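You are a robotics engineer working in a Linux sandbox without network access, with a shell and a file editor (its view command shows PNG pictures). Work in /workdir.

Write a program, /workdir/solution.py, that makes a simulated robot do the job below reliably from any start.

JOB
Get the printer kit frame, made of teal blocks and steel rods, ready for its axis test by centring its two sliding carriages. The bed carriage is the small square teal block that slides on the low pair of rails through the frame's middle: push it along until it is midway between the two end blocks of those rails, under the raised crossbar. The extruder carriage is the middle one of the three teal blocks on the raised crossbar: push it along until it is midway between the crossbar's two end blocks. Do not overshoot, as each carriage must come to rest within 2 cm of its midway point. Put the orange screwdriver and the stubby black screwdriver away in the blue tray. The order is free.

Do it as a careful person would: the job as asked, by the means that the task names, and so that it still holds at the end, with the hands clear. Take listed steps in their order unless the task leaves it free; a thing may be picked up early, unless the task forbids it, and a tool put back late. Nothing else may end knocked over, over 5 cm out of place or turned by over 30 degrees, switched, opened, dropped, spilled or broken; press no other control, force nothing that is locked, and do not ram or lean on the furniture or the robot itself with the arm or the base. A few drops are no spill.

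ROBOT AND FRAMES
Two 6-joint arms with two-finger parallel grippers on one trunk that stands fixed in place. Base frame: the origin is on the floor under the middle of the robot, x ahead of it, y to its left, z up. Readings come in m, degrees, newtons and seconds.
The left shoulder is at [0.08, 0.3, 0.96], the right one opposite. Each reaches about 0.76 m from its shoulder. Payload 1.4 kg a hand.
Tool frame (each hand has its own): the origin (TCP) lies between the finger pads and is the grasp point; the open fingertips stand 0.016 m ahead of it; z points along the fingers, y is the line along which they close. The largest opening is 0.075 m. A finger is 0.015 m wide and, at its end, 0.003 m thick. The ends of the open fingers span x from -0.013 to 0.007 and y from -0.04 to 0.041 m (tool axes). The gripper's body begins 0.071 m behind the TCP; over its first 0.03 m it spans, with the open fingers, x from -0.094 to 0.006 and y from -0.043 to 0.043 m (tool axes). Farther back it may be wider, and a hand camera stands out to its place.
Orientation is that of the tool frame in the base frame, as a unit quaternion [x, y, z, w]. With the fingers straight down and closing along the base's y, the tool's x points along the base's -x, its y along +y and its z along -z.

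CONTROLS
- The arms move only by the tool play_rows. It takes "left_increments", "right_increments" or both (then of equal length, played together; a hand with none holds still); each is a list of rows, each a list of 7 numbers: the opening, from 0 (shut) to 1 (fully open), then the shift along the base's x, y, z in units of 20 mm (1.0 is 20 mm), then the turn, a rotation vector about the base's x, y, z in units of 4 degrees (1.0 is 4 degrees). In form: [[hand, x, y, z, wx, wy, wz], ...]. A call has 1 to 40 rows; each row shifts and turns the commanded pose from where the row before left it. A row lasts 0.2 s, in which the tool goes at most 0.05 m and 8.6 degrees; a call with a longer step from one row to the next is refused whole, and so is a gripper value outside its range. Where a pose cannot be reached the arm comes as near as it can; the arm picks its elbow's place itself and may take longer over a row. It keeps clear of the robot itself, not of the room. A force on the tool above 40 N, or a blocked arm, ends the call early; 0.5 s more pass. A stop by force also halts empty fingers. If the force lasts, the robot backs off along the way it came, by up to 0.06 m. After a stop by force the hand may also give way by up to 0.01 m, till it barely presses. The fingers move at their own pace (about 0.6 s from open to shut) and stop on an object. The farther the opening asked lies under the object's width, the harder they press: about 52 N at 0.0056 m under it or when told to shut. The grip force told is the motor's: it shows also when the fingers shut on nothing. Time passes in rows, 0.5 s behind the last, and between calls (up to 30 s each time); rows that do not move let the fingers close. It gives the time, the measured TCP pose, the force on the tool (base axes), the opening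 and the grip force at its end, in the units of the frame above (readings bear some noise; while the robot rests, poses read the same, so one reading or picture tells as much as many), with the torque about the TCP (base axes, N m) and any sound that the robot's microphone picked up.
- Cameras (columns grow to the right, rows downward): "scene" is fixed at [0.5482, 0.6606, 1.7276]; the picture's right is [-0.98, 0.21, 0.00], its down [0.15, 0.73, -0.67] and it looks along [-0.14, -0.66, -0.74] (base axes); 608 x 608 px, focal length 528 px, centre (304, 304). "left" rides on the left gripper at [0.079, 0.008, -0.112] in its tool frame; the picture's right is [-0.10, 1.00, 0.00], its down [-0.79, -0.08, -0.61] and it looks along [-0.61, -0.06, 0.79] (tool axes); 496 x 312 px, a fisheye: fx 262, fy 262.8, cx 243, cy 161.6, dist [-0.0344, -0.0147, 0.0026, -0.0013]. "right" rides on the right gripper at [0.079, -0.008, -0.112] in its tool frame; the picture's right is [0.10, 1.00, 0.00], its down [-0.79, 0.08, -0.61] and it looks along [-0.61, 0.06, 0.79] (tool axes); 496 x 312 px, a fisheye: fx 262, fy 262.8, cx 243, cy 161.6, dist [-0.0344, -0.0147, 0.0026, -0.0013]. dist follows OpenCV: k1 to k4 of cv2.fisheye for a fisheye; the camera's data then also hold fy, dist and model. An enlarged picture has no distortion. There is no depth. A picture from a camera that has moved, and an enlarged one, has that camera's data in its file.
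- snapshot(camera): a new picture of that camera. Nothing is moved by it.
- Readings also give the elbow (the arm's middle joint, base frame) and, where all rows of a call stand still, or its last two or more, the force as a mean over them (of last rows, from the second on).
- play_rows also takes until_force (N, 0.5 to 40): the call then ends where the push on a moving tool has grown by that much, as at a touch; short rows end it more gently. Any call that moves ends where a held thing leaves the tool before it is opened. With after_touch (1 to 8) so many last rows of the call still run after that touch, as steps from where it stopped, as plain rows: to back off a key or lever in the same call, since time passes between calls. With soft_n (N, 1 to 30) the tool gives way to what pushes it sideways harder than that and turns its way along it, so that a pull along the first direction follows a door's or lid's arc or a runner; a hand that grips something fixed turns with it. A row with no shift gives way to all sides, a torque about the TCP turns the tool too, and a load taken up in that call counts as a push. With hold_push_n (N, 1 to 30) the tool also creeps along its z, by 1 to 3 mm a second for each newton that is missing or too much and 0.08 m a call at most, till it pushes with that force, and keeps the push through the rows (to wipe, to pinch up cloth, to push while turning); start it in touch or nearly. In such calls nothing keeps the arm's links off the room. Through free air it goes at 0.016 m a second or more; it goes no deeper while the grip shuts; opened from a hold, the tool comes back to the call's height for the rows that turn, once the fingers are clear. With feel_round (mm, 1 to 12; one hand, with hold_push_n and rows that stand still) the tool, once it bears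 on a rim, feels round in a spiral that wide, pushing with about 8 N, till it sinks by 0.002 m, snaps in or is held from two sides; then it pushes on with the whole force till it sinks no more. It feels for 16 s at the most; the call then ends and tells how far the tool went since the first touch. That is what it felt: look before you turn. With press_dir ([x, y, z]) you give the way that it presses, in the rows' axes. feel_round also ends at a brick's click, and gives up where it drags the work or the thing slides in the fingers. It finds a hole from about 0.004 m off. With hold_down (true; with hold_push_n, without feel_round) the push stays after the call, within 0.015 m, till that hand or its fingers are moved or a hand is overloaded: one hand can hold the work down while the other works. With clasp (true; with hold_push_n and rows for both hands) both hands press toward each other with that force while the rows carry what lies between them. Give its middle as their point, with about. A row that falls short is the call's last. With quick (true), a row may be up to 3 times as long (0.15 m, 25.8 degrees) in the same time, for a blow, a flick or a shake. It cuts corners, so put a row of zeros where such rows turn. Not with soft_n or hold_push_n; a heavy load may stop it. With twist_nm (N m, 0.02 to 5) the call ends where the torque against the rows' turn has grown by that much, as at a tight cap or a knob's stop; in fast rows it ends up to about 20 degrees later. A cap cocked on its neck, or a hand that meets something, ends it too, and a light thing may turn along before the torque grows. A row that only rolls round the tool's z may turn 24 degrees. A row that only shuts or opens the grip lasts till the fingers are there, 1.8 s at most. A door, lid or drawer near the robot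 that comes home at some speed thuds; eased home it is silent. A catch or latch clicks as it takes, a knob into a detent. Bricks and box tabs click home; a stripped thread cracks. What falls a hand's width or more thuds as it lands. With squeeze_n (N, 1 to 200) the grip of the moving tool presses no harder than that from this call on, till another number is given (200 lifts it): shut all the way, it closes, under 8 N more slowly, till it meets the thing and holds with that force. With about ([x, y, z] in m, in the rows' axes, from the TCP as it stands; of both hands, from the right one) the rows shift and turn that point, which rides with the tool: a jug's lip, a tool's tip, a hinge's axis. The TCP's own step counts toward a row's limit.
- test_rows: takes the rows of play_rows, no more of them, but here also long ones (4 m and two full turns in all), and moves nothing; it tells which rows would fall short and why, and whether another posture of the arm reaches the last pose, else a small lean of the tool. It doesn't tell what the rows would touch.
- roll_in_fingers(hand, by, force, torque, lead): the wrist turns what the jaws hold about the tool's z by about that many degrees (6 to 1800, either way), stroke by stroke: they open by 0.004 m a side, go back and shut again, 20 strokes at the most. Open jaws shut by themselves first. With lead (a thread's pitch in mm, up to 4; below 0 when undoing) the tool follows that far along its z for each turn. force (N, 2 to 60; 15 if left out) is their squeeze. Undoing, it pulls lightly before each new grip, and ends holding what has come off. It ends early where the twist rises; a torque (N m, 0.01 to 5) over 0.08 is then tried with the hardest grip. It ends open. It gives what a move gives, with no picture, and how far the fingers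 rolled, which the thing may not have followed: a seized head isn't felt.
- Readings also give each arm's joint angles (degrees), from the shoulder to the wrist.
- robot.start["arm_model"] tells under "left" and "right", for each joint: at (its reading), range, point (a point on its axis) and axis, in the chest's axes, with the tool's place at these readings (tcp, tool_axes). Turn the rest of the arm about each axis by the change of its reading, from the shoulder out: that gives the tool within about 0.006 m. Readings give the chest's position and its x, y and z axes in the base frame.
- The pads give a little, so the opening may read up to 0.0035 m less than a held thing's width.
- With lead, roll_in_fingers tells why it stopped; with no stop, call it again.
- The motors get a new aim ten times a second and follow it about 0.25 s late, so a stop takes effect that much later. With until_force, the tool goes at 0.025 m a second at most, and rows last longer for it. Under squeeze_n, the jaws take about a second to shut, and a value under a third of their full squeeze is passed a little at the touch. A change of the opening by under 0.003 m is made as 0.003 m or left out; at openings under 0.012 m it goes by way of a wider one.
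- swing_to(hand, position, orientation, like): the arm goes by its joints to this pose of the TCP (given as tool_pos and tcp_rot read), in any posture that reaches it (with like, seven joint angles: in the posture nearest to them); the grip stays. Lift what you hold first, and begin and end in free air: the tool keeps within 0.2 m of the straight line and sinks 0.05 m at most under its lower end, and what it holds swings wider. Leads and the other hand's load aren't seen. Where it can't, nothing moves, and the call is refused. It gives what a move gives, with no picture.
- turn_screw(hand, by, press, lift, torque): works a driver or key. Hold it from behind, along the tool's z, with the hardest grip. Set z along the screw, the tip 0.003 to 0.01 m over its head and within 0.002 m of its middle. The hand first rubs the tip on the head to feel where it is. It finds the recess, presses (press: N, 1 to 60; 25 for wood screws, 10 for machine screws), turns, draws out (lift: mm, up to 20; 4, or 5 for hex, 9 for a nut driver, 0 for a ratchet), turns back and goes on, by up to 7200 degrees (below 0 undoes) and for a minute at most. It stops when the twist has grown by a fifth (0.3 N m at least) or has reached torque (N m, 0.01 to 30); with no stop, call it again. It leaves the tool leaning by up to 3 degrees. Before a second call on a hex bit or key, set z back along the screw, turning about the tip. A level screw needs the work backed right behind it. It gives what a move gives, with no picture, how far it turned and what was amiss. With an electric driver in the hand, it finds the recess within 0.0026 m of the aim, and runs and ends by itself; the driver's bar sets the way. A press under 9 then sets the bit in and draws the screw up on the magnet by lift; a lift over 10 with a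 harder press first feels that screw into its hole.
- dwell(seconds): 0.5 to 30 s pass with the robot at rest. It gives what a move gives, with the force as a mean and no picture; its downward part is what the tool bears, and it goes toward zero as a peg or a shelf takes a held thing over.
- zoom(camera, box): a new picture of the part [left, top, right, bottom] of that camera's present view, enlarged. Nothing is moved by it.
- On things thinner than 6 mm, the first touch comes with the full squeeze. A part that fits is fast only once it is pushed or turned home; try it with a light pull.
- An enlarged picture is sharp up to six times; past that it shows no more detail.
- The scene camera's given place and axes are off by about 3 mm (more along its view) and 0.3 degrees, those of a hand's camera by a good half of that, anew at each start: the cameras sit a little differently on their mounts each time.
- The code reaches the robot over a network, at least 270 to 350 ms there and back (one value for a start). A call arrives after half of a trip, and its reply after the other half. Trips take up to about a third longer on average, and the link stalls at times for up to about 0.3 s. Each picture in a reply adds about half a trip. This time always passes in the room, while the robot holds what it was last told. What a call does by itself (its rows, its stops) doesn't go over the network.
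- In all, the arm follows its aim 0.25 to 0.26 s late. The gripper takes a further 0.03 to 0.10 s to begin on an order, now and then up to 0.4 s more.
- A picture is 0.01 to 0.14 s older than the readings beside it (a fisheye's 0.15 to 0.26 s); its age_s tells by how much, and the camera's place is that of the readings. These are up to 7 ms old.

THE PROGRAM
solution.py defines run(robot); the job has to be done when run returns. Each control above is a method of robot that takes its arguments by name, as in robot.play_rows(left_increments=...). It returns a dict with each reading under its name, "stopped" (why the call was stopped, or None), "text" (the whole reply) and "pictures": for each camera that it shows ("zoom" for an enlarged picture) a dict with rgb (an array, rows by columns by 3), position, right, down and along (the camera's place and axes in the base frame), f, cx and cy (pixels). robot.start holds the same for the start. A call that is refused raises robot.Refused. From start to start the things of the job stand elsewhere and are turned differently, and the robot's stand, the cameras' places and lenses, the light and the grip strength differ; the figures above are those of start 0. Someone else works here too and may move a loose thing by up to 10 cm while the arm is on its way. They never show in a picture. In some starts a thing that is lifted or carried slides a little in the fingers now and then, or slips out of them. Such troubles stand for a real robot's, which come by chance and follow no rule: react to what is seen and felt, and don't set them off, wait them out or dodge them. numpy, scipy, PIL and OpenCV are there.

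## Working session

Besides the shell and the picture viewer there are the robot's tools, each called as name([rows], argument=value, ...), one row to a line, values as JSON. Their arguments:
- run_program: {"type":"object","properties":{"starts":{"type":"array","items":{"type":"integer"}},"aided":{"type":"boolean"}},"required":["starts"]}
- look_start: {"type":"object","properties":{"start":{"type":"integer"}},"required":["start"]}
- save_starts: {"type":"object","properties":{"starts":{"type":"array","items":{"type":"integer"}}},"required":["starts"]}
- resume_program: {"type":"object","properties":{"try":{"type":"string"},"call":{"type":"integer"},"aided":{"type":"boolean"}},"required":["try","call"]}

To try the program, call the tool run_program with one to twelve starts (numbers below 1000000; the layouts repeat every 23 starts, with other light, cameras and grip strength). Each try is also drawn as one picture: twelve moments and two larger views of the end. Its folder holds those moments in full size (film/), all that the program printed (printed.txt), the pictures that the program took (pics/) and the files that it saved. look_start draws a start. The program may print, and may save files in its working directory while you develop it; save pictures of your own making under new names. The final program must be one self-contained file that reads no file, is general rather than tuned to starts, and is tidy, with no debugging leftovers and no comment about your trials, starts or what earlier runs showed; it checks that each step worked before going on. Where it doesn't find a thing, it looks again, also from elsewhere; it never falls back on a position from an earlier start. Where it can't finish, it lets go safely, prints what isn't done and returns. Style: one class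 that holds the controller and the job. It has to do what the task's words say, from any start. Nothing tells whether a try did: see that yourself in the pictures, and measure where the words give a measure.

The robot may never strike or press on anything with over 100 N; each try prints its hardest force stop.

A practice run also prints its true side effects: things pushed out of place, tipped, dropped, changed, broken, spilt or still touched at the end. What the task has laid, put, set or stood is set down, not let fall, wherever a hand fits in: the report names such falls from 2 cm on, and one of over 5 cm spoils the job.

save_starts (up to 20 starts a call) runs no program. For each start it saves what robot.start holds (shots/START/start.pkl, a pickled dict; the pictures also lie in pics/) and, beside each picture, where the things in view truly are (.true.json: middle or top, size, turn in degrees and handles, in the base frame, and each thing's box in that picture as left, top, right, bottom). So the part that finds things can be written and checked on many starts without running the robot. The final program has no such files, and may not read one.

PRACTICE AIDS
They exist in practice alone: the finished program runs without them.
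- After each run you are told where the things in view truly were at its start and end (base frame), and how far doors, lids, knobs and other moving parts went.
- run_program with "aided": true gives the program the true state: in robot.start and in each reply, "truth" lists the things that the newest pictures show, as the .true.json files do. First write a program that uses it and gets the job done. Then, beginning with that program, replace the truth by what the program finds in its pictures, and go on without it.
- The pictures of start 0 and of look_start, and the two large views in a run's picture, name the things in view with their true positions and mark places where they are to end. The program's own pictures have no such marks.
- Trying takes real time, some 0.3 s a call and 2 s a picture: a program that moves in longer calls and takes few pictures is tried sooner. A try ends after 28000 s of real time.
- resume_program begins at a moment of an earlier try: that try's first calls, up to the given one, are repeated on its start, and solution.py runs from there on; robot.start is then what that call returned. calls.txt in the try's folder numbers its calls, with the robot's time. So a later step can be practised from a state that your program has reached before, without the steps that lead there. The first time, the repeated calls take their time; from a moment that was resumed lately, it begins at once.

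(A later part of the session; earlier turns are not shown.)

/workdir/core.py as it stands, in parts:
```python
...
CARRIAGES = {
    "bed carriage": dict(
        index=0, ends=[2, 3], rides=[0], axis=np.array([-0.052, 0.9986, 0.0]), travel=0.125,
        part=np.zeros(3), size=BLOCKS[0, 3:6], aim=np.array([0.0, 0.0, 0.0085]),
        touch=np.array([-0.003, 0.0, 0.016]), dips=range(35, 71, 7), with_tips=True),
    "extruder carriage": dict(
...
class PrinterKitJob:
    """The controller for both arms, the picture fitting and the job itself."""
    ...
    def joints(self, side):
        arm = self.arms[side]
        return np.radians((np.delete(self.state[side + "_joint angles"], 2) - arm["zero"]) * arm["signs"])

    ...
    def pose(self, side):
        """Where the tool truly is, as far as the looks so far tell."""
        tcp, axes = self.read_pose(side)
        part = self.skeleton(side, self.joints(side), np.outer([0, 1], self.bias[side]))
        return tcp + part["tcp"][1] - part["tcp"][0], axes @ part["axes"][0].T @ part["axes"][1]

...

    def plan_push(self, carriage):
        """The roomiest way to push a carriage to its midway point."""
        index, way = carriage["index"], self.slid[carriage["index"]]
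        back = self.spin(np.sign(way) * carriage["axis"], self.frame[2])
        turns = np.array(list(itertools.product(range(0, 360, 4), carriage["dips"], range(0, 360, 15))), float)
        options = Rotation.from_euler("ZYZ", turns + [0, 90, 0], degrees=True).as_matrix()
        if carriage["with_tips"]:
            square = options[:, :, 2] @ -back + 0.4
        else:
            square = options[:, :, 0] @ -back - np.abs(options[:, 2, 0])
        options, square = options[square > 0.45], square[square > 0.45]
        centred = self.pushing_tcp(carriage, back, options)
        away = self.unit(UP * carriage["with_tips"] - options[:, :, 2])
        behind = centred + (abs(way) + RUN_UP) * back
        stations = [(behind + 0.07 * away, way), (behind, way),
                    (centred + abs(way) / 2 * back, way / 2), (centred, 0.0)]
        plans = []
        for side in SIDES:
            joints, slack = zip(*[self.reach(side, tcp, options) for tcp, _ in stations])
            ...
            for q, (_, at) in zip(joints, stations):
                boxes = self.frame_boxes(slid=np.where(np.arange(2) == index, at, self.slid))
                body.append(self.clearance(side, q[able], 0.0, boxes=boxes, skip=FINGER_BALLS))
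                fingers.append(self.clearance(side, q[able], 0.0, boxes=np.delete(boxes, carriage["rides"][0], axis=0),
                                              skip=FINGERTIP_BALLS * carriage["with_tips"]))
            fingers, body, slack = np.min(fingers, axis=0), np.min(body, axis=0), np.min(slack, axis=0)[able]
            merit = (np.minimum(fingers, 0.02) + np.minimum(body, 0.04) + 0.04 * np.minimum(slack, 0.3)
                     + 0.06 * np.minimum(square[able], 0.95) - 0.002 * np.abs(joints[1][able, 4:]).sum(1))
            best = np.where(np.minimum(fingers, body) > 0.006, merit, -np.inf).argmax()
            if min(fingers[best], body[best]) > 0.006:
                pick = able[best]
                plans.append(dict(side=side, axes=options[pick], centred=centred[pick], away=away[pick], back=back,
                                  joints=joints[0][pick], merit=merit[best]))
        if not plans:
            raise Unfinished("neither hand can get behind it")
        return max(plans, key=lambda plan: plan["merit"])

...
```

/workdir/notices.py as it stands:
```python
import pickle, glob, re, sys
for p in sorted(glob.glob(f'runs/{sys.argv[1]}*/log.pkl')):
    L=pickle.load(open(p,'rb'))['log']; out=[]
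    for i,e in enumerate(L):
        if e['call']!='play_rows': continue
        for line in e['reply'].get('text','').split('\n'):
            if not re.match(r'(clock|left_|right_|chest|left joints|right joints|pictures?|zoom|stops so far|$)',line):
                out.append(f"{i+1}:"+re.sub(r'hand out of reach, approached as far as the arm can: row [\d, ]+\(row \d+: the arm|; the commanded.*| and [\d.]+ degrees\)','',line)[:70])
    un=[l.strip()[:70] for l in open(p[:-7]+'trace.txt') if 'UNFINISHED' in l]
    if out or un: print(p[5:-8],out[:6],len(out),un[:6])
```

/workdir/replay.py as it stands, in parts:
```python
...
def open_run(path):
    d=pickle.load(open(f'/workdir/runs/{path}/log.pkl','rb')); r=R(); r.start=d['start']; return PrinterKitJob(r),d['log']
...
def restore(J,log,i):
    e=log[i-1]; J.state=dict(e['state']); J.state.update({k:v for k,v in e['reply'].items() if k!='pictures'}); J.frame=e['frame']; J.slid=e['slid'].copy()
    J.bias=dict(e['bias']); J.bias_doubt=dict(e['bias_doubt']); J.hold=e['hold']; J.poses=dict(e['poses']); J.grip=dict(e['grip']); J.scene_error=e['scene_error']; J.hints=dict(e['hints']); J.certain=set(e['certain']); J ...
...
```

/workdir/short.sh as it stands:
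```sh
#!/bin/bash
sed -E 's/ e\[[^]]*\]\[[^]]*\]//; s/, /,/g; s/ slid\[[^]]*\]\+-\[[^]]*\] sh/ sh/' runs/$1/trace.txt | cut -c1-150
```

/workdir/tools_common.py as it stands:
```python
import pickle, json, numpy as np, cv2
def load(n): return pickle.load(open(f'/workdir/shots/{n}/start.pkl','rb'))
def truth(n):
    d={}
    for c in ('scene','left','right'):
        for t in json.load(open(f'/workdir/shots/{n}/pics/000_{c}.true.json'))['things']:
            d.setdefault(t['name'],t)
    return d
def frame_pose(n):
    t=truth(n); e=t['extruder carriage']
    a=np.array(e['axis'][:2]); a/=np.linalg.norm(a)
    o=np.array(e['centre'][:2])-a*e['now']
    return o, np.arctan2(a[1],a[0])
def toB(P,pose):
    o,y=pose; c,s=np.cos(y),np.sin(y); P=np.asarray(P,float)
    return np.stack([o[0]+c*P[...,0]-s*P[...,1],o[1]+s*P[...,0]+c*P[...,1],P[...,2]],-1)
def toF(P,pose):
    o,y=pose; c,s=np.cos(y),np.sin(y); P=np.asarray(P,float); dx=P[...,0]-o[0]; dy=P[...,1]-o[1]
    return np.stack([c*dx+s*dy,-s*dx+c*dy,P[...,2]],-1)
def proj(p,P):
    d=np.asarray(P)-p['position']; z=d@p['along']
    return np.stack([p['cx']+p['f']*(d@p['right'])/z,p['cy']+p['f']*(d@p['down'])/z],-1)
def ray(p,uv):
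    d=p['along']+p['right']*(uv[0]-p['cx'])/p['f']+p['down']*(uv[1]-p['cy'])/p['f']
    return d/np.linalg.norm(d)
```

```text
truly, at the start (base frame, m): black stubby screwdriver middle [0.544, -0.218, 0.753], turned -45.0 degrees; finished parts tray middle [0.262, 0.142, 0.754], turned -97.0 degrees; orange screwdriver middle [0.438, -0.113, 0.748], turned -45.0 degrees; bed carriage middle [0.667, 0.047, 0.824], slid to -0.075 (shut -0.125, open 0.12); extruder carriage middle [0.775, 0.076, 1.031], slid to 0.1 (shut -0.085, open 0.115); teal hex driver middle [0.356, 0.295, 0.747], turned -122.0 degrees; orange pulley bag middle [0.377, 0.333, 0.751], turned -44.0 degrees; spare nut bag middle [0.335, 0.261, 0.749], turned -45.0 degrees; long screw bag middle [0.48, 0.337, 0.75], turned -45.0 degrees; steel nut bag middle [0.466, 0.18, 0.752], turned -45.0 degrees; inner tension screw middle [0.527, 0.161, 0.821], turned to 0.0 degrees (shut 0.0, open 1080.0); inner tension plunger middle [0.532, 0.156, 0.821], slid to 0.0 (shut 0.0, open 0.002); print spatula middle [0.34, 0.463, 0.776], turned -155.0 degrees; long black screw middle [0.553, 0.363, 0.743], turned -46.0 degrees; motor screw bag middle [0.54, 0.423, 0.75], turned -45.0 degrees; filament offcut middle [0.569, 0.279, 0.741], turned -45.0 degrees
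truly, at the end (base frame, m): black stubby screwdriver middle [0.226, 0.146, 0.757], turned 87.0 degrees; finished parts tray middle [0.261, 0.142, 0.754], turned -97.0 degrees; orange screwdriver middle [0.25, 0.153, 0.752], turned 125.0 degrees; bed carriage middle [0.728, -0.007, 0.824], slid to 0.0058 (shut -0.125, open 0.12); extruder carriage middle [0.713, 0.013, 1.027], slid to 0.0109 (shut -0.085, open 0.115); white tool tray middle [0.359, 0.579, 0.767], turned -52.0 degrees
truly, parts that move: bed carriage slides from -125 (shut) to 120 (open) mm: -75 at the start, -75 to 5.8 on the way, 5.8 at the end; extruder carriage slides from -85 (shut) to 115 (open) mm: 100 at the start, 10.8 to 100 on the way, 10.9 at the end; inner tension screw turns from 0 (shut) to 1080 (open) degrees: 0 at the start, 0 to 0 on the way, 0 at the end; inner tension plunger slides from 0 (shut) to 2 (open) mm: 0 at the start, 0 to 0 on the way, 0 at the end; guide book cover turns from 0 (shut) to 175 (open) degrees: -0 at the start, -0 to -0 on the way, -0 at the end; tape lock slides from 0 (shut) to 7 (open) mm: 0 at the start, 0 to 0 on the way, 0 at the end; pliers handle turns from 0 (shut) to 24 (open) degrees: -0 at the start, -0 to -0 on the way, -0 at the end; outer tension plunger slides from 0 (shut) to 2 (open) mm: 0 at the start, 0 to 0 on the way, 0 at the end
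   STOP 99 stopped in row 1 (left hand): the held thing left the tool; the commanded pose is now the measured one
Both carriages are centred and both screwdrivers lie in the blue tray.

start 253: the program ran to its end; ended at 360 s after 150 calls; force stops 0; side effects: none; picture: runs/028_start253/film.png
truly, at the start (base frame, m): black stubby screwdriver middle [0.544, -0.148, 0.753], turned -45.0 degrees; finished parts tray middle [0.26, 0.175, 0.754], turned -148.0 degrees; orange screwdriver middle [0.438, -0.042, 0.748], turned -45.0 degrees; bed carriage middle [0.667, 0.118, 0.824], slid to -0.075 (shut -0.125, open 0.12); extruder carriage middle [0.775, 0.147, 1.031], slid to 0.1 (shut -0.085, open 0.115); teal hex driver middle [0.356, 0.366, 0.747], turned -122.0 degrees; spare nut bag middle [0.335, 0.332, 0.749], turned -45.0 degrees; steel nut bag middle [0.466, 0.25, 0.752], turned -45.0 degrees; inner tension screw middle [0.527, 0.232, 0.821], turned to 0.0 degrees (shut 0.0, open 1080.0); outer tension screw middle [0.539, 0.245, 0.821], turned to 0.0 degrees (shut 0.0, open 1080.0); inner tension plunger middle [0.532, 0.227, 0.821], slid to 0.0 (shut 0.0, open 0.002); orange pulley bag middle [0.377, 0.403, 0.751], turned -44.0 degrees; outer tension plunger middle [0.544, 0.24, 0.821], slid to 0.0 (shut 0.0, open 0.002); short black screw middle [0.377, 0.181, 0.744], turned 123.0 degrees; long screw bag middle [0.48, 0.407, 0.75], turned -45.0 degrees; filament offcut middle [0.569, 0.35, 0.741], turned -45.0 degrees
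truly, at the end (base frame, m): black stubby screwdriver middle [0.29, 0.185, 0.757], turned 96.0 degrees; finished parts tray middle [0.263, 0.175, 0.754], turned -148.0 degrees; orange screwdriver middle [0.257, 0.18, 0.752], turned 73.0 degrees; bed carriage middle [0.725, 0.065, 0.824], slid to 0.0031 (shut -0.125, open 0.12); extruder carriage middle [0.713, 0.085, 1.03], slid to 0.0127 (shut -0.085, open 0.115); guide book cover middle [0.346, 0.625, 0.767], turned to -0.0 degrees (shut 0.0, open 175.0); print spatula middle [0.34, 0.534, 0.776], turned -155.0 degrees; white tool tray middle [0.359, 0.649, 0.767], turned -52.0 degrees; orange pulley bag middle [0.377, 0.403, 0.751], turned -44.0 degrees; spare nut bag middle [0.335, 0.332, 0.749], turned -45.0 degrees; teal screwdriver middle [0.406, 0.605, 0.781], turned -168.0 degrees; teal hex driver middle [0.356, 0.366, 0.747], turned -122.0 degrees
truly, parts that move: bed carriage slides from -125 (shut) to 120 (open) mm: -75 at the start, -75 to 3.1 on the way, 3.1 at the end; extruder carriage slides from -85 (shut) to 115 (open) mm: 100 at the start, 12.7 to 100 on the way, 12.7 at the end; inner tension screw turns from 0 (shut) to 1080 (open) degrees: 0 at the start, 0 to 0 on the way, 0 at the end; outer tension screw turns from 0 (shut) to 1080 (open) degrees: 0 at the start, 0 to 0 on the way, 0 at the end; inner tension plunger slides from 0 (shut) to 2 (open) mm: 0 at the start, 0 to 0 on the way, 0 at the end; outer tension plunger slides from 0 (shut) to 2 (open) mm: 0 at the start, 0 to 0 on the way, 0 at the end; guide book cover turns from 0 (shut) to 175 (open) degrees: -0 at the start, -0 to -0 on the way, -0 at the end; pliers handle turns from 0 (shut) to 24 (open) degrees: -0 at the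 start, -0 to -0 on the way, -0 at the end
Both carriages are centred and both screwdrivers lie in the blue tray.

start 254: the program ran to its end; ended at 313 s after 154 calls; force stops 0; side effects: none; picture: runs/028_start254/film.png
truly, at the start (base frame, m): black stubby screwdriver middle [0.544, -0.218, 0.753], turned -45.0 degrees; finished parts tray middle [0.244, 0.108, 0.754], turned 141.0 degrees; orange screwdriver middle [0.438, -0.113, 0.748], turned -45.0 degrees; bed carriage middle [0.667, 0.047, 0.824], slid to -0.075 (shut -0.125, open 0.12); extruder carriage middle [0.775, 0.076, 1.031], slid to 0.1 (shut -0.085, open 0.115); teal hex driver middle [0.356, 0.295, 0.747], turned -122.0 degrees; orange pulley bag middle [0.377, 0.333, 0.751], turned -44.0 degrees; spare nut bag middle [0.335, 0.261, 0.749], turned -45.0 degrees; long screw bag middle [0.48, 0.337, 0.75], turned -45.0 degrees; steel nut bag middle [0.466, 0.18, 0.752], turned -45.0 degrees; inner tension screw middle [0.527, 0.161, 0.821], turned to 0.0 degrees (shut 0.0, open 1080.0); print spatula middle [0.34, 0.463, 0.776], turned -155.0 degrees; inner tension plunger middle [0.532, 0.156, 0.821], slid to 0.0 (shut 0.0, open 0.002); long black screw middle [0.553, 0.363, 0.743], turned -46.0 degrees; motor screw bag middle [0.54, 0.423, 0.75], turned -45.0 degrees; filament offcut middle [0.569, 0.279, 0.741], turned -45.0 degrees
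truly, at the end (base frame, m): black stubby screwdriver middle [0.26, 0.089, 0.757], turned 14.0 degrees; finished parts tray middle [0.244, 0.108, 0.754], turned 141.0 degrees; orange screwdriver middle [0.235, 0.114, 0.752], turned 4.0 degrees; bed carriage middle [0.724, -0.005, 0.824], slid to 0.0018 (shut -0.125, open 0.12); extruder carriage middle [0.71, 0.011, 1.03], slid to 0.0082 (shut -0.085, open 0.115); plate cleaner spray middle [0.223, 0.739, 0.852], turned 55.0 degrees; guide book cover middle [0.346, 0.555, 0.767], turned to -0.0 degrees (shut 0.0, open 175.0); assembly guide book middle [0.346, 0.555, 0.755], turned -52.0 degrees; white tool tray middle [0.359, 0.579, 0.767], turned -52.0 degrees; print spatula middle [0.34, 0.463, 0.776], turned -155.0 degrees; teal screwdriver middle [0.406, 0.534, 0.781], turned -168.0 degrees; orange pulley bag middle [0.377, 0.333, 0.751], turned -44.0 degrees; spare nut bag middle [0.335, 0.261, 0.749], turned -45.0 degrees
truly, parts that move: bed carriage slides from -125 (shut) to 120 (open) mm: -75 at the start, -75 to 1.8 on the way, 1.8 at the end; extruder carriage slides from -85 (shut) to 115 (open) mm: 100 at the start, 8.2 to 100 on the way, 8.2 at the end; inner tension screw turns from 0 (shut) to 1080 (open) degrees: 0 at the start, 0 to 0 on the way, 0 at the end; inner tension plunger slides from 0 (shut) to 2 (open) mm: 0 at the start, 0 to 0 on the way, 0 at the end; guide book cover turns from 0 (shut) to 175 (open) degrees: -0 at the start, -0 to -0 on the way, -0 at the end; tape lock slides from 0 (shut) to 7 (open) mm: 0 at the start, 0 to 0 on the way, 0 at the end; pliers handle turns from 0 (shut) to 24 (open) degrees: -0 at the start, -0 to -0 on the way, -0 at the end; outer tension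 plunger slides from 0 (shut) to 2 (open) mm: 0 at the start, 0 to 0 on the way, 0 at the end
Both carriages are centred and both screwdrivers lie in the blue tray.

start 256: the program ran to its end; ended at 345 s after 160 calls; force stops 0; side effects: none; picture: runs/028_start256/film.png
truly, at the start (base frame, m): black stubby screwdriver middle [0.544, -0.218, 0.753], turned -45.0 degrees; finished parts tray middle [0.234, 0.186, 0.754], turned -119.0 degrees; orange screwdriver middle [0.438, -0.113, 0.748], turned -45.0 degrees; bed carriage middle [0.667, 0.047, 0.824], slid to -0.075 (shut -0.125, open 0.12); extruder carriage middle [0.775, 0.076, 1.031], slid to 0.1 (shut -0.085, open 0.115); teal hex driver middle [0.356, 0.295, 0.747], turned -122.0 degrees; orange pulley bag middle [0.377, 0.333, 0.751], turned -44.0 degrees; spare nut bag middle [0.335, 0.261, 0.749], turned -45.0 degrees; long screw bag middle [0.48, 0.337, 0.75], turned -45.0 degrees; steel nut bag middle [0.466, 0.18, 0.752], turned -45.0 degrees; print spatula middle [0.34, 0.463, 0.776], turned -155.0 degrees; long black screw middle [0.553, 0.363, 0.743], turned -46.0 degrees; filament offcut middle [0.569, 0.279, 0.741], turned -45.0 degrees; motor screw bag middle [0.54, 0.423, 0.75], turned -45.0 degrees; short black screw middle [0.377, 0.111, 0.744], turned 123.0 degrees; blue sleeve tube middle [0.5, 0.47, 0.744], turned 175.0 degrees
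truly, at the end (base frame, m): black stubby screwdriver middle [0.216, 0.17, 0.757], turned -4.0 degrees; finished parts tray middle [0.232, 0.18, 0.754], turned -118.0 degrees; orange screwdriver middle [0.237, 0.182, 0.752], turned -70.0 degrees; bed carriage middle [0.723, -0.004, 0.824], slid to 0.0006 (shut -0.125, open 0.12); extruder carriage middle [0.711, 0.012, 1.03], slid to 0.01 (shut -0.085, open 0.115); plate cleaner spray middle [0.223, 0.739, 0.852], turned 55.0 degrees; guide book cover middle [0.346, 0.555, 0.767], turned to -0.0 degrees (shut 0.0, open 175.0); assembly guide book middle [0.346, 0.555, 0.755], turned -52.0 degrees; white tool tray middle [0.359, 0.579, 0.767], turned -52.0 degrees; print spatula middle [0.34, 0.463, 0.776], turned -155.0 degrees; teal screwdriver middle [0.406, 0.534, 0.781], turned -168.0 degrees; orange pulley bag middle [0.377, 0.333, 0.751], turned -44.0 degrees
truly, parts that move: bed carriage slides from -125 (shut) to 120 (open) mm: -75 at the start, -75 to 0.6 on the way, 0.6 at the end; extruder carriage slides from -85 (shut) to 115 (open) mm: 100 at the start, 10 to 100 on the way, 10 at the end; guide book cover turns from 0 (shut) to 175 (open) degrees: -0 at the start, -0 to -0 on the way, -0 at the end; tape lock slides from 0 (shut) to 7 (open) mm: 0 at the start, 0 to 0 on the way, 0 at the end; pliers handle turns from 0 (shut) to 24 (open) degrees: -0 at the start, -0 to -0 on the way, -0 at the end; inner tension plunger slides from 0 (shut) to 2 (open) mm: 0 at the start, 0 to 0 on the way, 0 at the end; outer tension plunger slides from 0 (shut) to 2 (open) mm: 0 at the start, 0 to 0 on the way, 0 at the end; inner tension screw turns from 0 (shut) to 1080 (open) degrees: 0 at the start, 0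 to 0 on the way, 0 at the end
Both carriages are centred and both screwdrivers lie in the blue tray.

start 258: the program ran to its end; ended at 298 s after 151 calls; force stops 0; side effects: none; picture: runs/028_start258/film.png
truly, at the start (base frame, m): black stubby screwdriver middle [0.544, -0.148, 0.753], turned -45.0 degrees; finished parts tray middle [0.256, 0.163, 0.754], turned -20.0 degrees; orange screwdriver middle [0.438, -0.042, 0.748], turned -45.0 degrees; bed carriage middle [0.667, 0.118, 0.824], slid to -0.075 (shut -0.125, open 0.12); extruder carriage middle [0.775, 0.147, 1.031], slid to 0.1 (shut -0.085, open 0.115); teal hex driver middle [0.356, 0.366, 0.747], turned -122.0 degrees; spare nut bag middle [0.335, 0.332, 0.749], turned -45.0 degrees; steel nut bag middle [0.466, 0.25, 0.752], turned -45.0 degrees; inner tension screw middle [0.527, 0.232, 0.821], turned to 0.0 degrees (shut 0.0, open 1080.0); outer tension screw middle [0.539, 0.245, 0.821], turned to 0.0 degrees (shut 0.0, open 1080.0); inner tension plunger middle [0.532, 0.227, 0.821], slid to 0.0 (shut 0.0, open 0.002); outer tension plunger middle [0.544, 0.24, 0.821], slid to 0.0 (shut 0.0, open 0.002); orange pulley bag middle [0.377, 0.403, 0.751], turned -44.0 degrees; short black screw middle [0.377, 0.181, 0.744], turned 123.0 degrees; long screw bag middle [0.48, 0.407, 0.75], turned -45.0 degrees; filament offcut middle [0.569, 0.35, 0.741], turned -45.0 degrees
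truly, at the end (base frame, m): black stubby screwdriver middle [0.234, 0.138, 0.757], turned -39.0 degrees; finished parts tray middle [0.255, 0.161, 0.754], turned -20.0 degrees; orange screwdriver middle [0.244, 0.174, 0.752], turned -64.0 degrees; bed carriage middle [0.723, 0.068, 0.824], slid to -0.0005 (shut -0.125, open 0.12); extruder carriage middle [0.715, 0.087, 1.03], slid to 0.0149 (shut -0.085, open 0.115); plate cleaner spray trigger middle [0.205, 0.785, 0.92], turned to -0.0 degrees (shut 0.0, open 20.0); plate cleaner spray middle [0.223, 0.81, 0.852], turned 55.0 degrees; sponge middle [-0.035, 0.834, 0.756]; long screw tray middle [0.117, 0.838, 0.75], turned -41.0 degrees; guide book cover middle [0.346, 0.625, 0.767], turned to -0.0 degrees (shut 0.0, open 175.0); print spatula middle [0.34, 0.534, 0.776], turned -155.0 degrees; white tool tray middle [0.359, 0.649, 0.767], turned -52.0 degrees; felt glue dauber middle [0.074, 0.909, 0.774], turned -45.0 degrees; orange pulley bag middle [0.377, 0.403, 0.751], turned -44.0 degrees; spare nut bag middle [0.335, 0.332, 0.749], turned -45.0 degrees; teal screwdriver middle [0.406, 0.605, 0.781], turned -168.0 degrees
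truly, parts that move: bed carriage slides from -125 (shut) to 120 (open) mm: -75 at the start, -75 to -0.5 on the way, -0.5 at the end; extruder carriage slides from -85 (shut) to 115 (open) mm: 100 at the start, 14.9 to 100 on the way, 14.9 at the end; inner tension screw turns from 0 (shut) to 1080 (open) degrees: 0 at the start, 0 to 0 on the way, 0 at the end; outer tension screw turns from 0 (shut) to 1080 (open) degrees: 0 at the start, 0 to 0 on the way, 0 at the end; inner tension plunger slides from 0 (shut) to 2 (open) mm: 0 at the start, 0 to 0 on the way, 0 at the end; outer tension plunger slides from 0 (shut) to 2 (open) mm: 0 at the start, 0 to 0 on the way, 0 at the end; guide book cover turns from 0 (shut) to 175 (open) degrees: -0 at the start, -0 to -0 on the way, -0 at the end; pliers handle turns from 0 (shut) to 24 (open) degrees: -0 at the start, -0 to -0 on the way, -0 at the end
Both carriages are centred and both screwdrivers lie in the blue tray.
```

```bash
cd /workdir && python3 notices.py 028 2>&1 | cut -c1-200 | head -40; ./short.sh 028_start252 | sed -n '18,135p' | grep -v "tool s\|tray s" | cut -c1-130
```

```text
028_start241 ["128:right  would meet the robot's body; short by 0.0 m"] 1 []
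028_start243 [] 0 ['102 UNFINISHED it kept being found elsewhere']
028_start252 ['17:left  is stretched; short by 0.003 m', '19:left  is stretched; short by 0.008 m', '21:left  is stretched; short by 0.004 m', '23:left  is stretched; short by 0.005 m', '26:left  is s
028_start258 [] 0 ['68 UNFINISHED it kept being found elsewhere']
 18 gauge s 0 True [14,89] -> [18,89] 84/91 d0.0[0,0,0] sd[2,2,3] slid[6,89]+-[3.4,1.8]
 19   glide l [7,-7,0] off [-1,4,13] z 844 F [1,1,1] 
 20 gauge s 0 True [11,89] -> [6,89] 78/86 d0.0[0,0,0] sd[2,2,3] slid[6,89]+-[3.1,1.9]
 21   glide l [5,-4,0] off [-2,3,14] z 858 F [-4,4,3] 
 22 gauge s 0 True [3,89] -> [6,89] 72/78 d0.0[0,0,0] sd[2,2,3] slid[6,89]+-[3.7,1.9]
 23   glide l [4,-4,0] off [-4,3,8] z 865 F [-5,3,4] 
 24 gauge s 0 False [5,89] -> [5,89] 70/74 d0.0[0,0,0] sd[2,2,3] slid[7,89]+-[4.1,1.9]
 25 gauge l 0 False [5,89] -> [5,89] 70/142 d0.9[7,6,-6] sd[2,2,2] slid[0,89]+-[3.0,12.0]
 26   glide l [4,-3,0] off [-11,5,-21] z 844 F [-3,2,3] 
 27 gauge s 0 False [12,89] -> [12,89] 78/86 d0.0[0,0,0] sd[2,2,3] slid[8,89]+-[4.4,1.9]
 28 gauge l 0 True [12,89] -> [-3,89] 74/132 d0.3[11,3,0] sd[2,2,2] slid[-3,89]+-[2.9,12.0]
 29   glide l [-22,20,0] off [1,-11,-6] z 838 F [10,-4,-1] 
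 30   glide l [-25,16,72] off [1,0,-7] z 903 F [-2,1,-2] 
 31   glide l [-1,0,7] off [-2,1,-2] z 907 F [7,-4,0] 
 32 travel l [61,574,959] t 68
 33 gauge s 0 True [-3,89] -> [-5,89] 114/125 d0.0[0,0,1] sd[2,2,3] slid[-5,89]+-[1.8,1.8]
 34 gauge s 1 True [-5,89] -> [-5,89] 225/249 d0.1[0,0,0] sd[2,2,2] slid[-5,89]+-[1.6,1.0]
 34 PUSH 1 left
 35 grip l 0.0 0 45.3
 37 travel l [711,184,1021] t 82
 38 sight l 129/158 d0.8[-12,2,-3] sd[1,1,1] sh[-21,4,8] tw[2.5,2.3,2.3]
 39   glide l [45,-18,4] off [0,0,3] z 1025 F [-12,1,2] 
 40   glide l [0,0,-3] off [1,0,1] z 1023 F [-4,0,1] 
 41 sight l 106/147 d0.0[0,0,0] sd[1,1,1] sh[-21,5,8] tw[2.5,2.3,2.1]
 42   glide l [31,-14,4] off [-1,0,4] z 1031 F [-12,2,2] 
 43   glide l [1,0,-4] off [1,0,-4] z 1022 F [-4,0,1] 
 44   glide l [-1,0,4] off [0,0,-2] z 1025 F [-3,1,1] 
 45   glide l [-40,-40,0] off [10,18,-33] z 992 F [11,1,-4] 
 46 gauge s 1 True [-5,66] -> [-5,70] 162/188 d0.1[0,0,0] sd[2,2,2] slid[-5,70]+-[1.8,1.1]
 47   glide l [-27,-27,0] off [1,2,0] z 991 F [5,2,-2] 
 48 gauge s 1 True [-5,33] -> [-5,33] 165/187 d0.1[0,0,0] sd[2,2,2] slid[-5,33]+-[2.1,0.9]
 49   glide l [-13,-13,0] off [2,0,0] z 992 F [10,1,-4] 
 50 gauge s 1 True [-5,17] -> [-5,17] 165/177 d0.1[0,0,0] sd[2,2,2] slid[-5,17]+-[3.0,1.0]
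 51   glide l [-7,-7,0] off [0,0,0] z 992 F [8,1,-3] 
 52 gauge s 1 True [-5,7] -> [-5,7] 162/176 d0.1[0,0,0] sd[2,2,2] slid[-5,7]+-[12.0,1.0]
 53   glide l [-5,-5,0] off [-1,-1,0] z 991 F [8,0,-3] 
 54 gauge s 1 True [-5,-1] -> [-5,-1] 165/176 d0.1[0,0,0] sd[2,2,2] slid[-5,-1]+-[12.0,1.0]
 55   glide l [21,21,0] off [-11,-19,25] z 1016 F [-4,1,1] 
 56   glide l [-52,47,-35] off [0,-4,-6] z 975 F [4,-1,-2] 
 57   glide l [0,4,6] off [-2,-2,1] z 983 F [5,-1,-2] 
 58 travel l [52,578,955] t 120
 59 gauge s 1 True [-5,-1] -> [-5,-1] 225/245 d0.1[0,0,1] sd[2,2,2] slid[-6,-1]+-[1.6,1.0]
 59 PUT_AWAY orange screwdriver t 120
 59 SEARCH blue tray t 120
 61 SEARCH orange screwdriver t 120
 71 travel r [420,-97,880] t 140
 72 sight r 72/115 d1.8[4,-3,4] sd[1,1,2] sh[4,-3,4] tw[0.5,0.5,-1.6]
 72 tool r orange [470,-100] 0.14 [417,-93,315] 0.87
 72 GRASP orange screwdriver right [ 0.    0.31 -0.95] -1.0 [-3,-4,11] 8 0.48 [-0.   -0.31  0.95] stopover None cpu 1.8
 73 grip r 0.48 36 0.0
 74 travel r [399,-106,814] t 151
 75 sight r 87/148 d0.6[-3,0,-4] sd[1,1,2] sh[-1,-3,-2] tw[0.8,-0.6,-1.5]
 75 tool r orange [417,-93] 0.02 None 0.0
 75 tool r orange [417,-93] 0.14 [406,-37,325] 0.62
 75 UNFINISHED it kept being found elsewhere
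 75 GRASP orange screwdriver right [ 0.16  0.49 -0.86] -1.0 [65,-6,10] 2 0.32 [-0.16 -0.49  0.86] stopover None cpu 1.0
 76 grip r 0.32 24 0.0
 77 travel r [435,-95,814] t 158
 78 sight r 103/211 d0.8[1,1,-4] sd[2,1,1] sh[0,-3,-2] tw[0.9,-0.5,-1.5]
 78 tool r orange [406,-37] 0.02 [400,-34,327] 0.35
 78 tool r orange [406,-37] 0.14 [400,-34,327] 0.35
 78 SEARCH orange screwdriver t 158
 79 travel r [56,-555,945] t 167
 81 UNFINISHED it kept being found elsewhere
 81 GRASP orange screwdriver left [-0.45  0.   -0.89] 0.9 [58,0,8] 2 0.32 [ 0.45 -0.    0.89] stopover None cpu 1.7
 82 grip l 0.32 24 0.2
 83 travel l [323,22,813] t 180
 84 sight l 87/207 d1.1[-5,4,1] sd[2,2,1] sh[-11,-4,1] tw[2.8,-2.2,0.5]
 84 tool l orange [396,-28] 0.02 [395,-36,325] 0.6
 84 tool l orange [396,-28] 0.14 [395,-36,324] 0.61
 84 UNFINISHED it kept being found elsewhere
 84 GRASP orange screwdriver left [ 0.45  0.19 -0.87] -0.9 [-19,-2,11] 8 0.38 [-0.45 -0.19  0.87] stopover None cpu 1.0
 85 grip l 0.38 28 0.1
 86 travel l [350,-21,811] t 185
 87 sight l 110/256 d1.1[-1,4,0] sd[2,1,1] sh[-11,-4,-1] tw[2.8,-2.1,-0.1]
 87 tool l orange [395,-36] 0.02 [396,-36,324] 0.8
 88   glide l [0,0,0] off [0,0,-1] z 810 F [-3,3,1] 
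 89 sight l 115/254 d1.2[-1,3,-1] sd[2,1,1] sh[-11,-4,-1] tw[2.8,-2.0,-0.1]
 89 tool l orange [396,-36] 0.02 [396,-36,324] 0.8
 90   glide l [15,-3,-27] off [-1,1,1] z 784 F [-3,4,0] 
 91 sight l 89/203 d1.0[-2,2,0] sd[2,1,1] sh[-11,-4,-1] tw[2.7,-2.1,-0.1]
 91 tool l orange [396,-36] 0.02 [400,-36,324] 0.66
 91 tool l orange [396,-36] 0.14 [400,-36,324] 0.66
 92   glide l [18,-4,-20] off [-11,2,6] z 770 F [-9,6,2] 
 93   glide l [11,-2,-6] off [-9,0,1] z 765 F [-10,4,9] 
 94   touch l [0,0,0] z 765 F [-10,4,7] 2.9 
 95 grip l 0.27 22 7.5
 96   touch l [0,0,0] z 764 F [-10,2,7] 1.9 
 97 grip l 0.0 15 59.2
 98   glide l [-6,8,31] off [19,3,-12] z 784 F [1,-2,-1] 
 99   glide l [-19,-3,12] off [21,1,-10] z 785 F [1,0,0] stopped in row 1 (left hand): the held thing left the tool; the commanded
100 UNFINISHED the left arm was stopped (stopped in row 1 (left hand): the held thing left the tool; the commanded pose is now the
100 UNFINISHED it would not stay in the fingers
101 grip l 0.33 25 0.1
102   glide l [-14,5,35] off [8,-1,-4] z 816 F [3,-3,-2] 
103   glide l [-8,1,4] off [-1,1,0] z 820 F [1,-2,-2] 
103 SEARCH orange screwdriver t 210
104 travel l [51,574,951] t 218
106 GRASP orange screwdriver right [-0.31  0.   -0.95] -1.0 [10,0,10] 8 0.37 [ 0.31 -0.    0.95] stopover None cpu 1.5
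107 grip r 0.37 27 0.0
109 travel r [359,-18,818] t 233
110 sight r 15/30 d0.4[-1,4,2] sd[2,2,3] sh[2,-2,1] tw[-0.5,0.9,-1.7]
110 tool r orange [383,-32] 0.02 [388,-41,334] 0.69
110 UNFINISHED it kept being found elsewhere
110 GRASP orange screwdriver right [ 0.45  0.09 -0.89] -0.9 [-18,-1,10] 8 0.49 [-0.45 -0.09  0.89] stopover None cpu 1.5
111 grip r 0.49 36 0.1
```

```bash
cd /workdir && ./short.sh 028_start252 | sed -n '1,18p' | cut -c1-130; grep -h "glide l" runs/028_*/trace.txt | awk '$1<30' | grep "z 8[2-6]" | head -0; for r in 028_start2{41,42,45,48,54,56}; do echo $r; ./short.sh $r | sed -n '6,24p' | grep glide | cut -c1-70; done; python3 notices.py 028 | grep 252 | cut -c1-700
```

```text
  2 travel l [62,558,952] t 9
  3 travel r [61,-561,953] t 15
  4 gauge s 0 True [74,89] -> [75,89] 122/126 d0.0[0,0,0] sd[2,2,3] slid[75,89]+-[1.6,1.8]
  4 PUSH 0 left
  5 grip l 0.0 0 45.5
  6 travel l [586,90,909] t 27
  7 sight l 147/195 d3.1[-9,-4,9] sd[1,1,1] sh[-10,-4,9] tw[2.6,1.6,0.2]
  8   glide l [27,1,-41] off [4,-2,4] z 881 F [-12,3,0] 
  9   glide l [-4,2,-4] off [2,0,-1] z 876 F [1,-1,0] 
 10 sight l 106/156 d0.1[0,0,0] sd[1,1,1] sh[-9,-4,9] tw[2.7,1.7,0.1]
 11   glide l [10,-3,-32] off [-2,1,0] z 844 F [-3,0,2] 
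 12   glide l [2,-1,0] off [0,1,0] z 844 F [-7,1,1] 
 13   glide l [37,-33,0] off [-2,8,-1] z 843 F [-9,5,2] 
 14 gauge s 0 True [47,89] -> [52,89] 74/82 d0.0[0,0,0] sd[2,2,3] slid[52,89]+-[3.1,1.9]
 15   glide l [21,-19,0] off [1,1,1] z 844 F [-7,4,1] 
 16 gauge s 0 True [23,89] -> [25,89] 83/86 d0.0[0,0,0] sd[2,2,3] slid[25,89]+-[2.6,1.8]
 17   glide l [10,-9,0] off [-3,0,-13] z 831 F [2,2,0] 
 18 gauge s 0 True [14,89] -> [18,89] 84/91 d0.0[0,0,0] sd[2,2,3] slid[6,89]+-[3.4,1.8]
028_start241
  8   glide l [14,-13,-34] off [1,-1,1] z 878 F [-5,2,1] 
 10   glide l [9,-5,-34] off [1,1,4] z 847 F [-2,2,2] 
 11   glide l [-1,-1,-4] off [1,0,0] z 843 F [-4,2,1] 
 12   glide l [36,-33,0] off [-3,11,-4] z 839 F [-11,4,1] 
 14   glide l [21,-19,0] off [0,0,1] z 840 F [-10,4,0] 
 16   glide l [9,-8,0] off [0,-1,0] z 840 F [-10,5,1] 
 18   glide l [7,-6,0] off [0,0,0] z 840 F [-10,4,0] 
 20   glide l [-22,20,0] off [10,-13,2] z 842 F [2,0,1] 
 21   glide l [-31,26,63] off [-6,-1,-12] z 894 F [5,-2,-2] 
 22   glide l [6,1,12] off [-5,1,-7] z 898 F [-1,-1,-4] 
028_start242
  8   glide l [22,4,-31] off [-2,0,-2] z 875 F [-5,2,0] 
  9   glide l [2,0,2] off [4,0,3] z 881 F [2,-1,0] 
 10   glide l [-4,0,-3] off [2,1,1] z 879 F [3,-1,1] 
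 12   glide l [10,-4,-35] off [-4,1,-3] z 841 F [-6,2,1] 
 13   glide l [4,-1,3] off [1,-1,1] z 845 F [-7,2,0] 
 14   glide l [36,-32,0] off [-2,10,-4] z 841 F [-11,6,3] 
 16   glide l [20,-18,0] off [0,0,1] z 842 F [-17,6,3] 
 18   glide l [9,-8,0] off [0,0,0] z 842 F [-10,5,1] 
 20   glide l [7,-6,0] off [1,0,0] z 843 F [-11,5,1] 
 22   glide l [-22,20,0] off [8,-12,0] z 843 F [10,-4,0] 
 23   glide l [-32,17,66] off [-3,0,-8] z 901 F [11,-5,-2] 
 24   glide l [3,0,8] off [-3,1,-3] z 905 F [-2,0,-2] 
028_start245
 10   glide l [19,5,-21] off [-3,0,8] z 885 F [-5,0,1] 
 11   glide l [3,0,-8] off [2,1,1] z 879 F [-6,1,1] 
 12   glide l [-2,-1,-1] off [2,1,1] z 878 F [-5,1,0] 
 14   glide l [12,-3,-36] off [-1,0,-1] z 843 F [-5,1,0] 
 15   glide l [37,-34,0] off [-3,11,-2] z 841 F [-9,5,2] 
 17   glide l [21,-19,0] off [2,-1,1] z 842 F [-2,2,0] 
 19   glide l [8,-7,0] off [-1,1,0] z 842 F [-9,4,2] 
 21   glide l [7,-7,0] off [-1,0,0] z 842 F [1,0,1] 
 23   glide l [-22,20,0] off [16,-15,11] z 853 F [4,-2,0] 
 24   glide l [-40,20,55] off [-10,1,-19] z 889 F [7,-3,0] 
028_start248
  8   glide l [18,-10,-24] off [6,1,5] z 882 F [-3,1,1] 
  9   glide l [-6,-1,-5] off [0,-1,-3] z 875 F [2,0,0] 
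 10   glide l [0,1,3] off [-1,0,-4] z 873 F [-2,1,0] 
 12   glide l [12,-3,-29] off [-2,0,3] z 848 F [-6,3,0] 
 13   glide l [2,0,-3] off [-2,1,-4] z 841 F [-5,2,1] 
 14   glide l [2,-1,4] off [3,-1,3] z 847 F [-2,1,1] 
 15   glide l [35,-32,0] off [-5,10,-6] z 841 F [-8,5,2] 
 17   glide l [19,-17,0] off [2,1,0] z 841 F [-11,6,2] 
 19   glide l [8,-7,0] off [1,0,0] z 842 F [-10,5,0] 
 21   glide l [7,-6,0] off [1,0,0] z 842 F [-11,6,1] 
 23   glide l [-22,20,0] off [7,-12,1] z 842 F [10,-5,2] 
 24   glide l [-31,17,65] off [-3,-1,-7] z 900 F [11,-5,0] 
028_start254
  8   glide l [26,-10,-29] off [1,2,-1] z 876 F [-5,2,1] 
  9   glide l [-1,-2,1] off [2,0,0] z 877 F [-5,3,0] 
 11   glide l [10,-3,-33] off [-1,0,1] z 845 F [-5,2,2] 
 12   glide l [37,-33,0] off [-2,7,-3] z 842 F [-8,5,2] 
 14   glide l [19,-17,0] off [1,1,0] z 842 F [-11,5,2] 
 16   glide l [9,-8,0] off [2,0,0] z 843 F [-10,5,1] 
 18   glide l [7,-6,0] off [0,0,0] z 843 F [-17,8,1] 
 20   glide l [-22,20,0] off [6,-13,0] z 843 F [13,-6,-2] 
 21   glide l [-30,19,65] off [-4,1,-8] z 900 F [12,-6,-1] 
 22   glide l [4,-1,8] off [-5,2,-7] z 902 F [-1,0,-2] 
028_start256
  8   glide l [28,-6,-38] off [1,-2,1] z 879 F [-6,2,1] 
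  9   glide l [-1,2,-1] off [2,-2,1] z 879 F [-6,2,2] 
 10   glide l [-2,2,-1] off [2,0,1] z 879 F [0,0,1] 
 12   glide l [11,0,-34] off [-3,1,-2] z 842 F [-5,2,0] 
 13   glide l [3,-1,2] off [2,0,2] z 847 F [0,-1,0] 
 14   glide l [-2,0,-2] off [2,0,2] z 847 F [2,-2,2] 
 15   glide l [36,-32,0] off [-6,11,-6] z 840 F [-9,5,2] 
 17   glide l [21,-19,0] off [2,1,0] z 841 F [-10,5,2] 
 19   glide l [10,-9,0] off [-9,1,-24] z 817 F [1,1,-1] 
 21   glide l [-22,20,0] off [32,-21,62] z 879 F [8,-3,3] 
 22   glide l [-56,28,3] off [-11,7,-40] z 842 F [-3,1,-1] 
 23   glide l [11,-7,40] off [-10,4,-10] z 872 F [6,-2,-2] 
028_start252 ['17:left  is stretched; short by 0.003 m', '19:left  is stretched; short by 0.008 m', '21:left  is stretched; short by 0.004 m', '23:left  is stretched; short by 0.005 m', '26:left  is stretched; short by 0.005 m', '99:stopped in row 1 (left hand): the held thing left the tool'] 6 ['75 UNFINISHED it kept being found elsewhere', '81 UNFINISHED it kept being found elsewhere', '84 UNFINISHED it kept being found elsewhere', '100 UNFINISHED the left arm was stopped (stopped in row 1 (left hand):', '100 UNFINISHED it would not stay in the fingers', '110 UNFINISHED it kept being found elsewhere']
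```

```bash
cd /workdir && export OMP_NUM_THREADS=1 && cat > /tmp/tpp.py <<'E'
import sys,glob,os,re; sys.path.insert(0,'/workdir')
from replay import *
for d in sorted(glob.glob('/workdir/runs/02[268]_*')):
    name=os.path.basename(d); J,log=open_run(name)
    tr=open(d+'/trace.txt').read().splitlines(); out=[]
    marks=[(int(l.split()[0]),l.split()[2],l.split()[3]) for l in tr if ' PUSH ' in l]
    for c,idx,s in marks:
        end=next(int(l.split()[0]) for l in tr if int(l.split()[0])>c+6 and ' travel ' in l)
        bends=[];st=0;zs=[]
        for i in range(c+3,end-2):
            e=log[i-1]
            if s+'_increments' not in e['args']: continue
            restore(J,log,i); q=J.joints(s); bends.append(q[2]-J.arms[s]['crank']); st+=('short by' in e['reply']['text']); zs.append(J.pose(s)[0][2])
        out.append(f'{idx}{s[0]} bend {min(bends):.2f} short {st} zmin {min(zs)*1000:.0f}')
    print(name,(J.frame*[1000,1000,57.3]).round(),' | '.join(out))
E
python3 /tmp/tpp.py
```

```text
022_start184 [702.  76.  45.] 0l bend 0.32 short 0 zmin 843 | 1l bend 0.56 short 0 zmin 1008
022_start185 [699.  10.  45.] 0l bend 0.45 short 0 zmin 843 | 1l bend 0.56 short 0 zmin 1013
022_start186 [ 500. -493.   -0.] 0r bend 1.56 short 0 zmin 845 | 1r bend 0.70 short 0 zmin 1005
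022_start188 [699.   1.  45.] 0l bend 0.34 short 0 zmin 841 | 1l bend 0.60 short 0 zmin 1016
022_start189 [705.  74.  45.] 0l bend 0.30 short 0 zmin 840 | 1l bend 0.55 short 0 zmin 989
022_start191 [ 554. -545.    0.] 0r bend 1.25 short 0 zmin 843 | 1r bend 0.69 short 0 zmin 993
022_start193 [ 551. -491.    0.] 0r bend 1.27 short 0 zmin 843 | 1r bend 0.55 short 0 zmin 998
022_start194 [702.  74.  45.] 0l bend 0.08 short 1 zmin 844 | 1l bend 0.63 short 0 zmin 1010
022_start196 [708.   6.  45.] 0l bend 0.34 short 0 zmin 838 | 1l bend 0.57 short 0 zmin 1016
022_start197 [ 549. -539.   -0.] 0r bend 1.25 short 0 zmin 844 | 1r bend 0.65 short 0 zmin 995
022_start199 [700.   7.  45.] 0l bend 0.08 short 0 zmin 841 | 1l bend 0.54 short 0 zmin 1016
022_start206 [699.  10.  45.] 0l bend 0.07 short 0 zmin 815 | 1l bend 0.48 short 0 zmin 1010
026_start213 [705. 221.  45.] 0l bend 0.66 short 0 zmin 843 | 1l bend 0.59 short 0 zmin 1006
026_start218 [710.  81.  45.] 0l bend 0.32 short 0 zmin 840 | 1l bend 0.56 short 0 zmin 1005
026_start221 [ 555. -538.   -0.] 0r bend 1.34 short 0 zmin 842 | 1r bend 0.66 short 0 zmin 1002
026_start223 [ 551. -497.   -0.] 0r bend 1.29 short 0 zmin 842 | 1r bend 0.60 short 0 zmin 997
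026_start224 [ 548. -496.    0.] 0r bend 1.30 short 0 zmin 842 | 1r bend 0.64 short 0 zmin 998
026_start226 [709.  75.  45.] 0l bend 0.55 short 0 zmin 839 | 1l bend 0.63 short 0 zmin 1007
026_start227 [705.  74.  45.] 0l bend 0.33 short 0 zmin 841 | 1l bend 0.59 short 0 zmin 982
026_start228 [ 593. -499.    0.] 0r bend 0.86 short 0 zmin 841 | 1r bend 0.44 short 0 zmin 985
026_start230 [699.  74.  44.] 0l bend 0.20 short 0 zmin 832 | 1l bend 0.63 short 0 zmin 999
026_start232 [ 499. -499.   -0.] 0r bend 1.56 short 0 zmin 842 | 1r bend 0.60 short 0 zmin 1005
026_start235 [707.  77.  45.] 0l bend 0.34 short 0 zmin 840 | 1l bend 0.61 short 0 zmin 1006
026_start240 [703.  79.  45.] 0l bend 0.05 short 0 zmin 844 | 1l bend 0.57 short 0 zmin 999
028_start241 [706.  77.  45.] 0l bend 0.38 short 0 zmin 839 | 1l bend 0.55 short 0 zmin 1006
028_start242 [706.   4.  45.] 0l bend 0.30 short 0 zmin 841 | 1l bend 0.56 short 0 zmin 999
028_start243 [ 548. -546.    0.] 0r bend 1.24 short 0 zmin 842 | 1r bend 0.68 short 0 zmin 995
028_start245 [701.   5.  45.] 0l bend 0.08 short 0 zmin 841 | 1l bend 0.61 short 0 zmin 1012
028_start248 [705.   1.  45.] 0l bend 0.51 short 0 zmin 841 | 1l bend 0.51 short 0 zmin 1004
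028_start249 [704.  75.  45.] 0l bend 0.34 short 0 zmin 841 | 1l bend 0.60 short 0 zmin 984
028_start250 [711.  66.  45.] 0l bend 0.42 short 0 zmin 840 | 1l bend 0.52 short 0 zmin 1005
028_start252 [706.   6.  45.] 0l bend 0.02 short 5 zmin 831 | 1l bend 0.32 short 0 zmin 991
028_start253 [706.  72.  45.] 0l bend 0.50 short 0 zmin 842 | 1l bend 0.48 short 0 zmin 1000
028_start254 [699.   4.  45.] 0l bend 0.43 short 0 zmin 842 | 1l bend 0.54 short 0 zmin 1002
028_start256 [700.   6.  45.] 0l bend 0.11 short 0 zmin 817 | 1l bend 0.58 short 0 zmin 1009
028_start258 [708.  80.  45.] 0l bend 0.36 short 0 zmin 841 | 1l bend 0.56 short 0 zmin 1006
```

```bash
cd /workdir && export OMP_NUM_THREADS=1 && cat > /tmp/tpp2.py <<'E'
import sys; sys.path.insert(0,'/workdir')
from replay import *
import core,inspect,textwrap
src=textwrap.dedent(inspect.getsource(PrinterKitJob.plan_push)).replace("        best = np.where","        self.dbg.append((side,turns[keep][able],fingers,body,slack,square[able],merit,joints[3][able],joints[1][able]))\n        best = np.where").replace("options, square = options[square > 0.45]","keep=square>0.45; options, square = options[square > 0.45]")
ns=dict(vars(core)); exec(src,ns); PrinterKitJob.plan_push=ns['plan_push']
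for name,c,k in (('028_start252',4,'bed carriage'),('026_start240',4,'bed carriage'),('028_start252',34,'extruder carriage')):
    J,log=open_run(name); restore(J,log,c+1); J.dbg=[]; J.plan_push(CARRIAGES[k])
    for side,t,f,b,sl,sq,m,q,q1 in J.dbg:
        bend=q[:,2]-J.arms[side]['crank']; ok=np.minimum(f,b)>.006
        print(name,k,side,ok.sum())
        for lo in (.25,.5,.6,.7,.8,.9,1.0):
            kk=np.flatnonzero(ok&(bend>lo))
            if len(kk): i=kk[m[kk].argmax()]; print('  bend>',lo,t[i],'f %.0f b %.0f slack %.2f sq %.2f merit %.4f bend %.2f'%(f[i]*1e3,b[i]*1e3,sl[i],sq[i],m[i],bend[i]))
E
python3 /tmp/tpp2.py
```

```text
028_start252 bed carriage left 161
  bend> 0.25 [348.  49. 270.] f 13 b 30 slack 0.25 sq 0.97 merit 0.1065 bend 0.50
  bend> 0.5 [352.  49. 270.] f 13 b 30 slack 0.26 sq 0.94 merit 0.1062 bend 0.51
  bend> 0.6 [352.  42. 300.] f 9 b 25 slack 0.35 sq 1.02 merit 0.0996 bend 0.60
  bend> 0.7 [348.  42. 285.] f 8 b 21 slack 0.45 sq 1.04 merit 0.0952 bend 0.70
028_start252 bed carriage right 3
  bend> 0.25 [ 4. 35. 30.] f 9 b 9 slack 0.06 sq 0.97 merit 0.0736 bend 0.31
  bend> 0.5 [ 24.  35. 285.] f 6 b 9 slack 0.36 sq 0.73 merit 0.0689 bend 0.61
  bend> 0.6 [ 24.  35. 285.] f 6 b 9 slack 0.36 sq 0.73 merit 0.0689 bend 0.61
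026_start240 bed carriage left 364
  bend> 0.25 [352.  49. 315.] f 15 b 38 slack 0.24 sq 0.94 merit 0.1174 bend 0.49
  bend> 0.5 [348.  49. 300.] f 14 b 34 slack 0.34 sq 0.97 merit 0.1149 bend 0.59
  bend> 0.6 [328.  49.  60.] f 14 b 35 slack 0.38 sq 1.05 merit 0.1148 bend 0.63
  bend> 0.7 [336.  49.  75.] f 13 b 32 slack 0.46 sq 1.02 merit 0.1112 bend 0.71
  bend> 0.8 [348.  49. 270.] f 13 b 30 slack 0.45 sq 0.97 merit 0.1089 bend 0.81
  bend> 0.9 [344.  42.  75.] f 8 b 24 slack 0.65 sq 1.07 merit 0.0982 bend 0.90
  bend> 1.0 [348.  42. 270.] f 8 b 19 slack 0.46 sq 1.04 merit 0.0925 bend 1.03
026_start240 bed carriage right 0
028_start252 extruder carriage left 96
  bend> 0.25 [336.  -8. 270.] f 27 b 53 slack 0.29 sq 0.93 merit 0.1236 bend 1.12
  bend> 0.5 [336.  -8. 270.] f 27 b 53 slack 0.29 sq 0.93 merit 0.1236 bend 1.12
  bend> 0.6 [336.  -8. 270.] f 27 b 53 slack 0.29 sq 0.93 merit 0.1236 bend 1.12
  bend> 0.7 [336.  -8. 270.] f 27 b 53 slack 0.29 sq 0.93 merit 0.1236 bend 1.12
  bend> 0.8 [336.  -8. 270.] f 27 b 53 slack 0.29 sq 0.93 merit 0.1236 bend 1.12
  bend> 0.9 [336.  -8. 270.] f 27 b 53 slack 0.29 sq 0.93 merit 0.1236 bend 1.12
  bend> 1.0 [336.  -8. 270.] f 27 b 53 slack 0.29 sq 0.93 merit 0.1236 bend 1.12
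```

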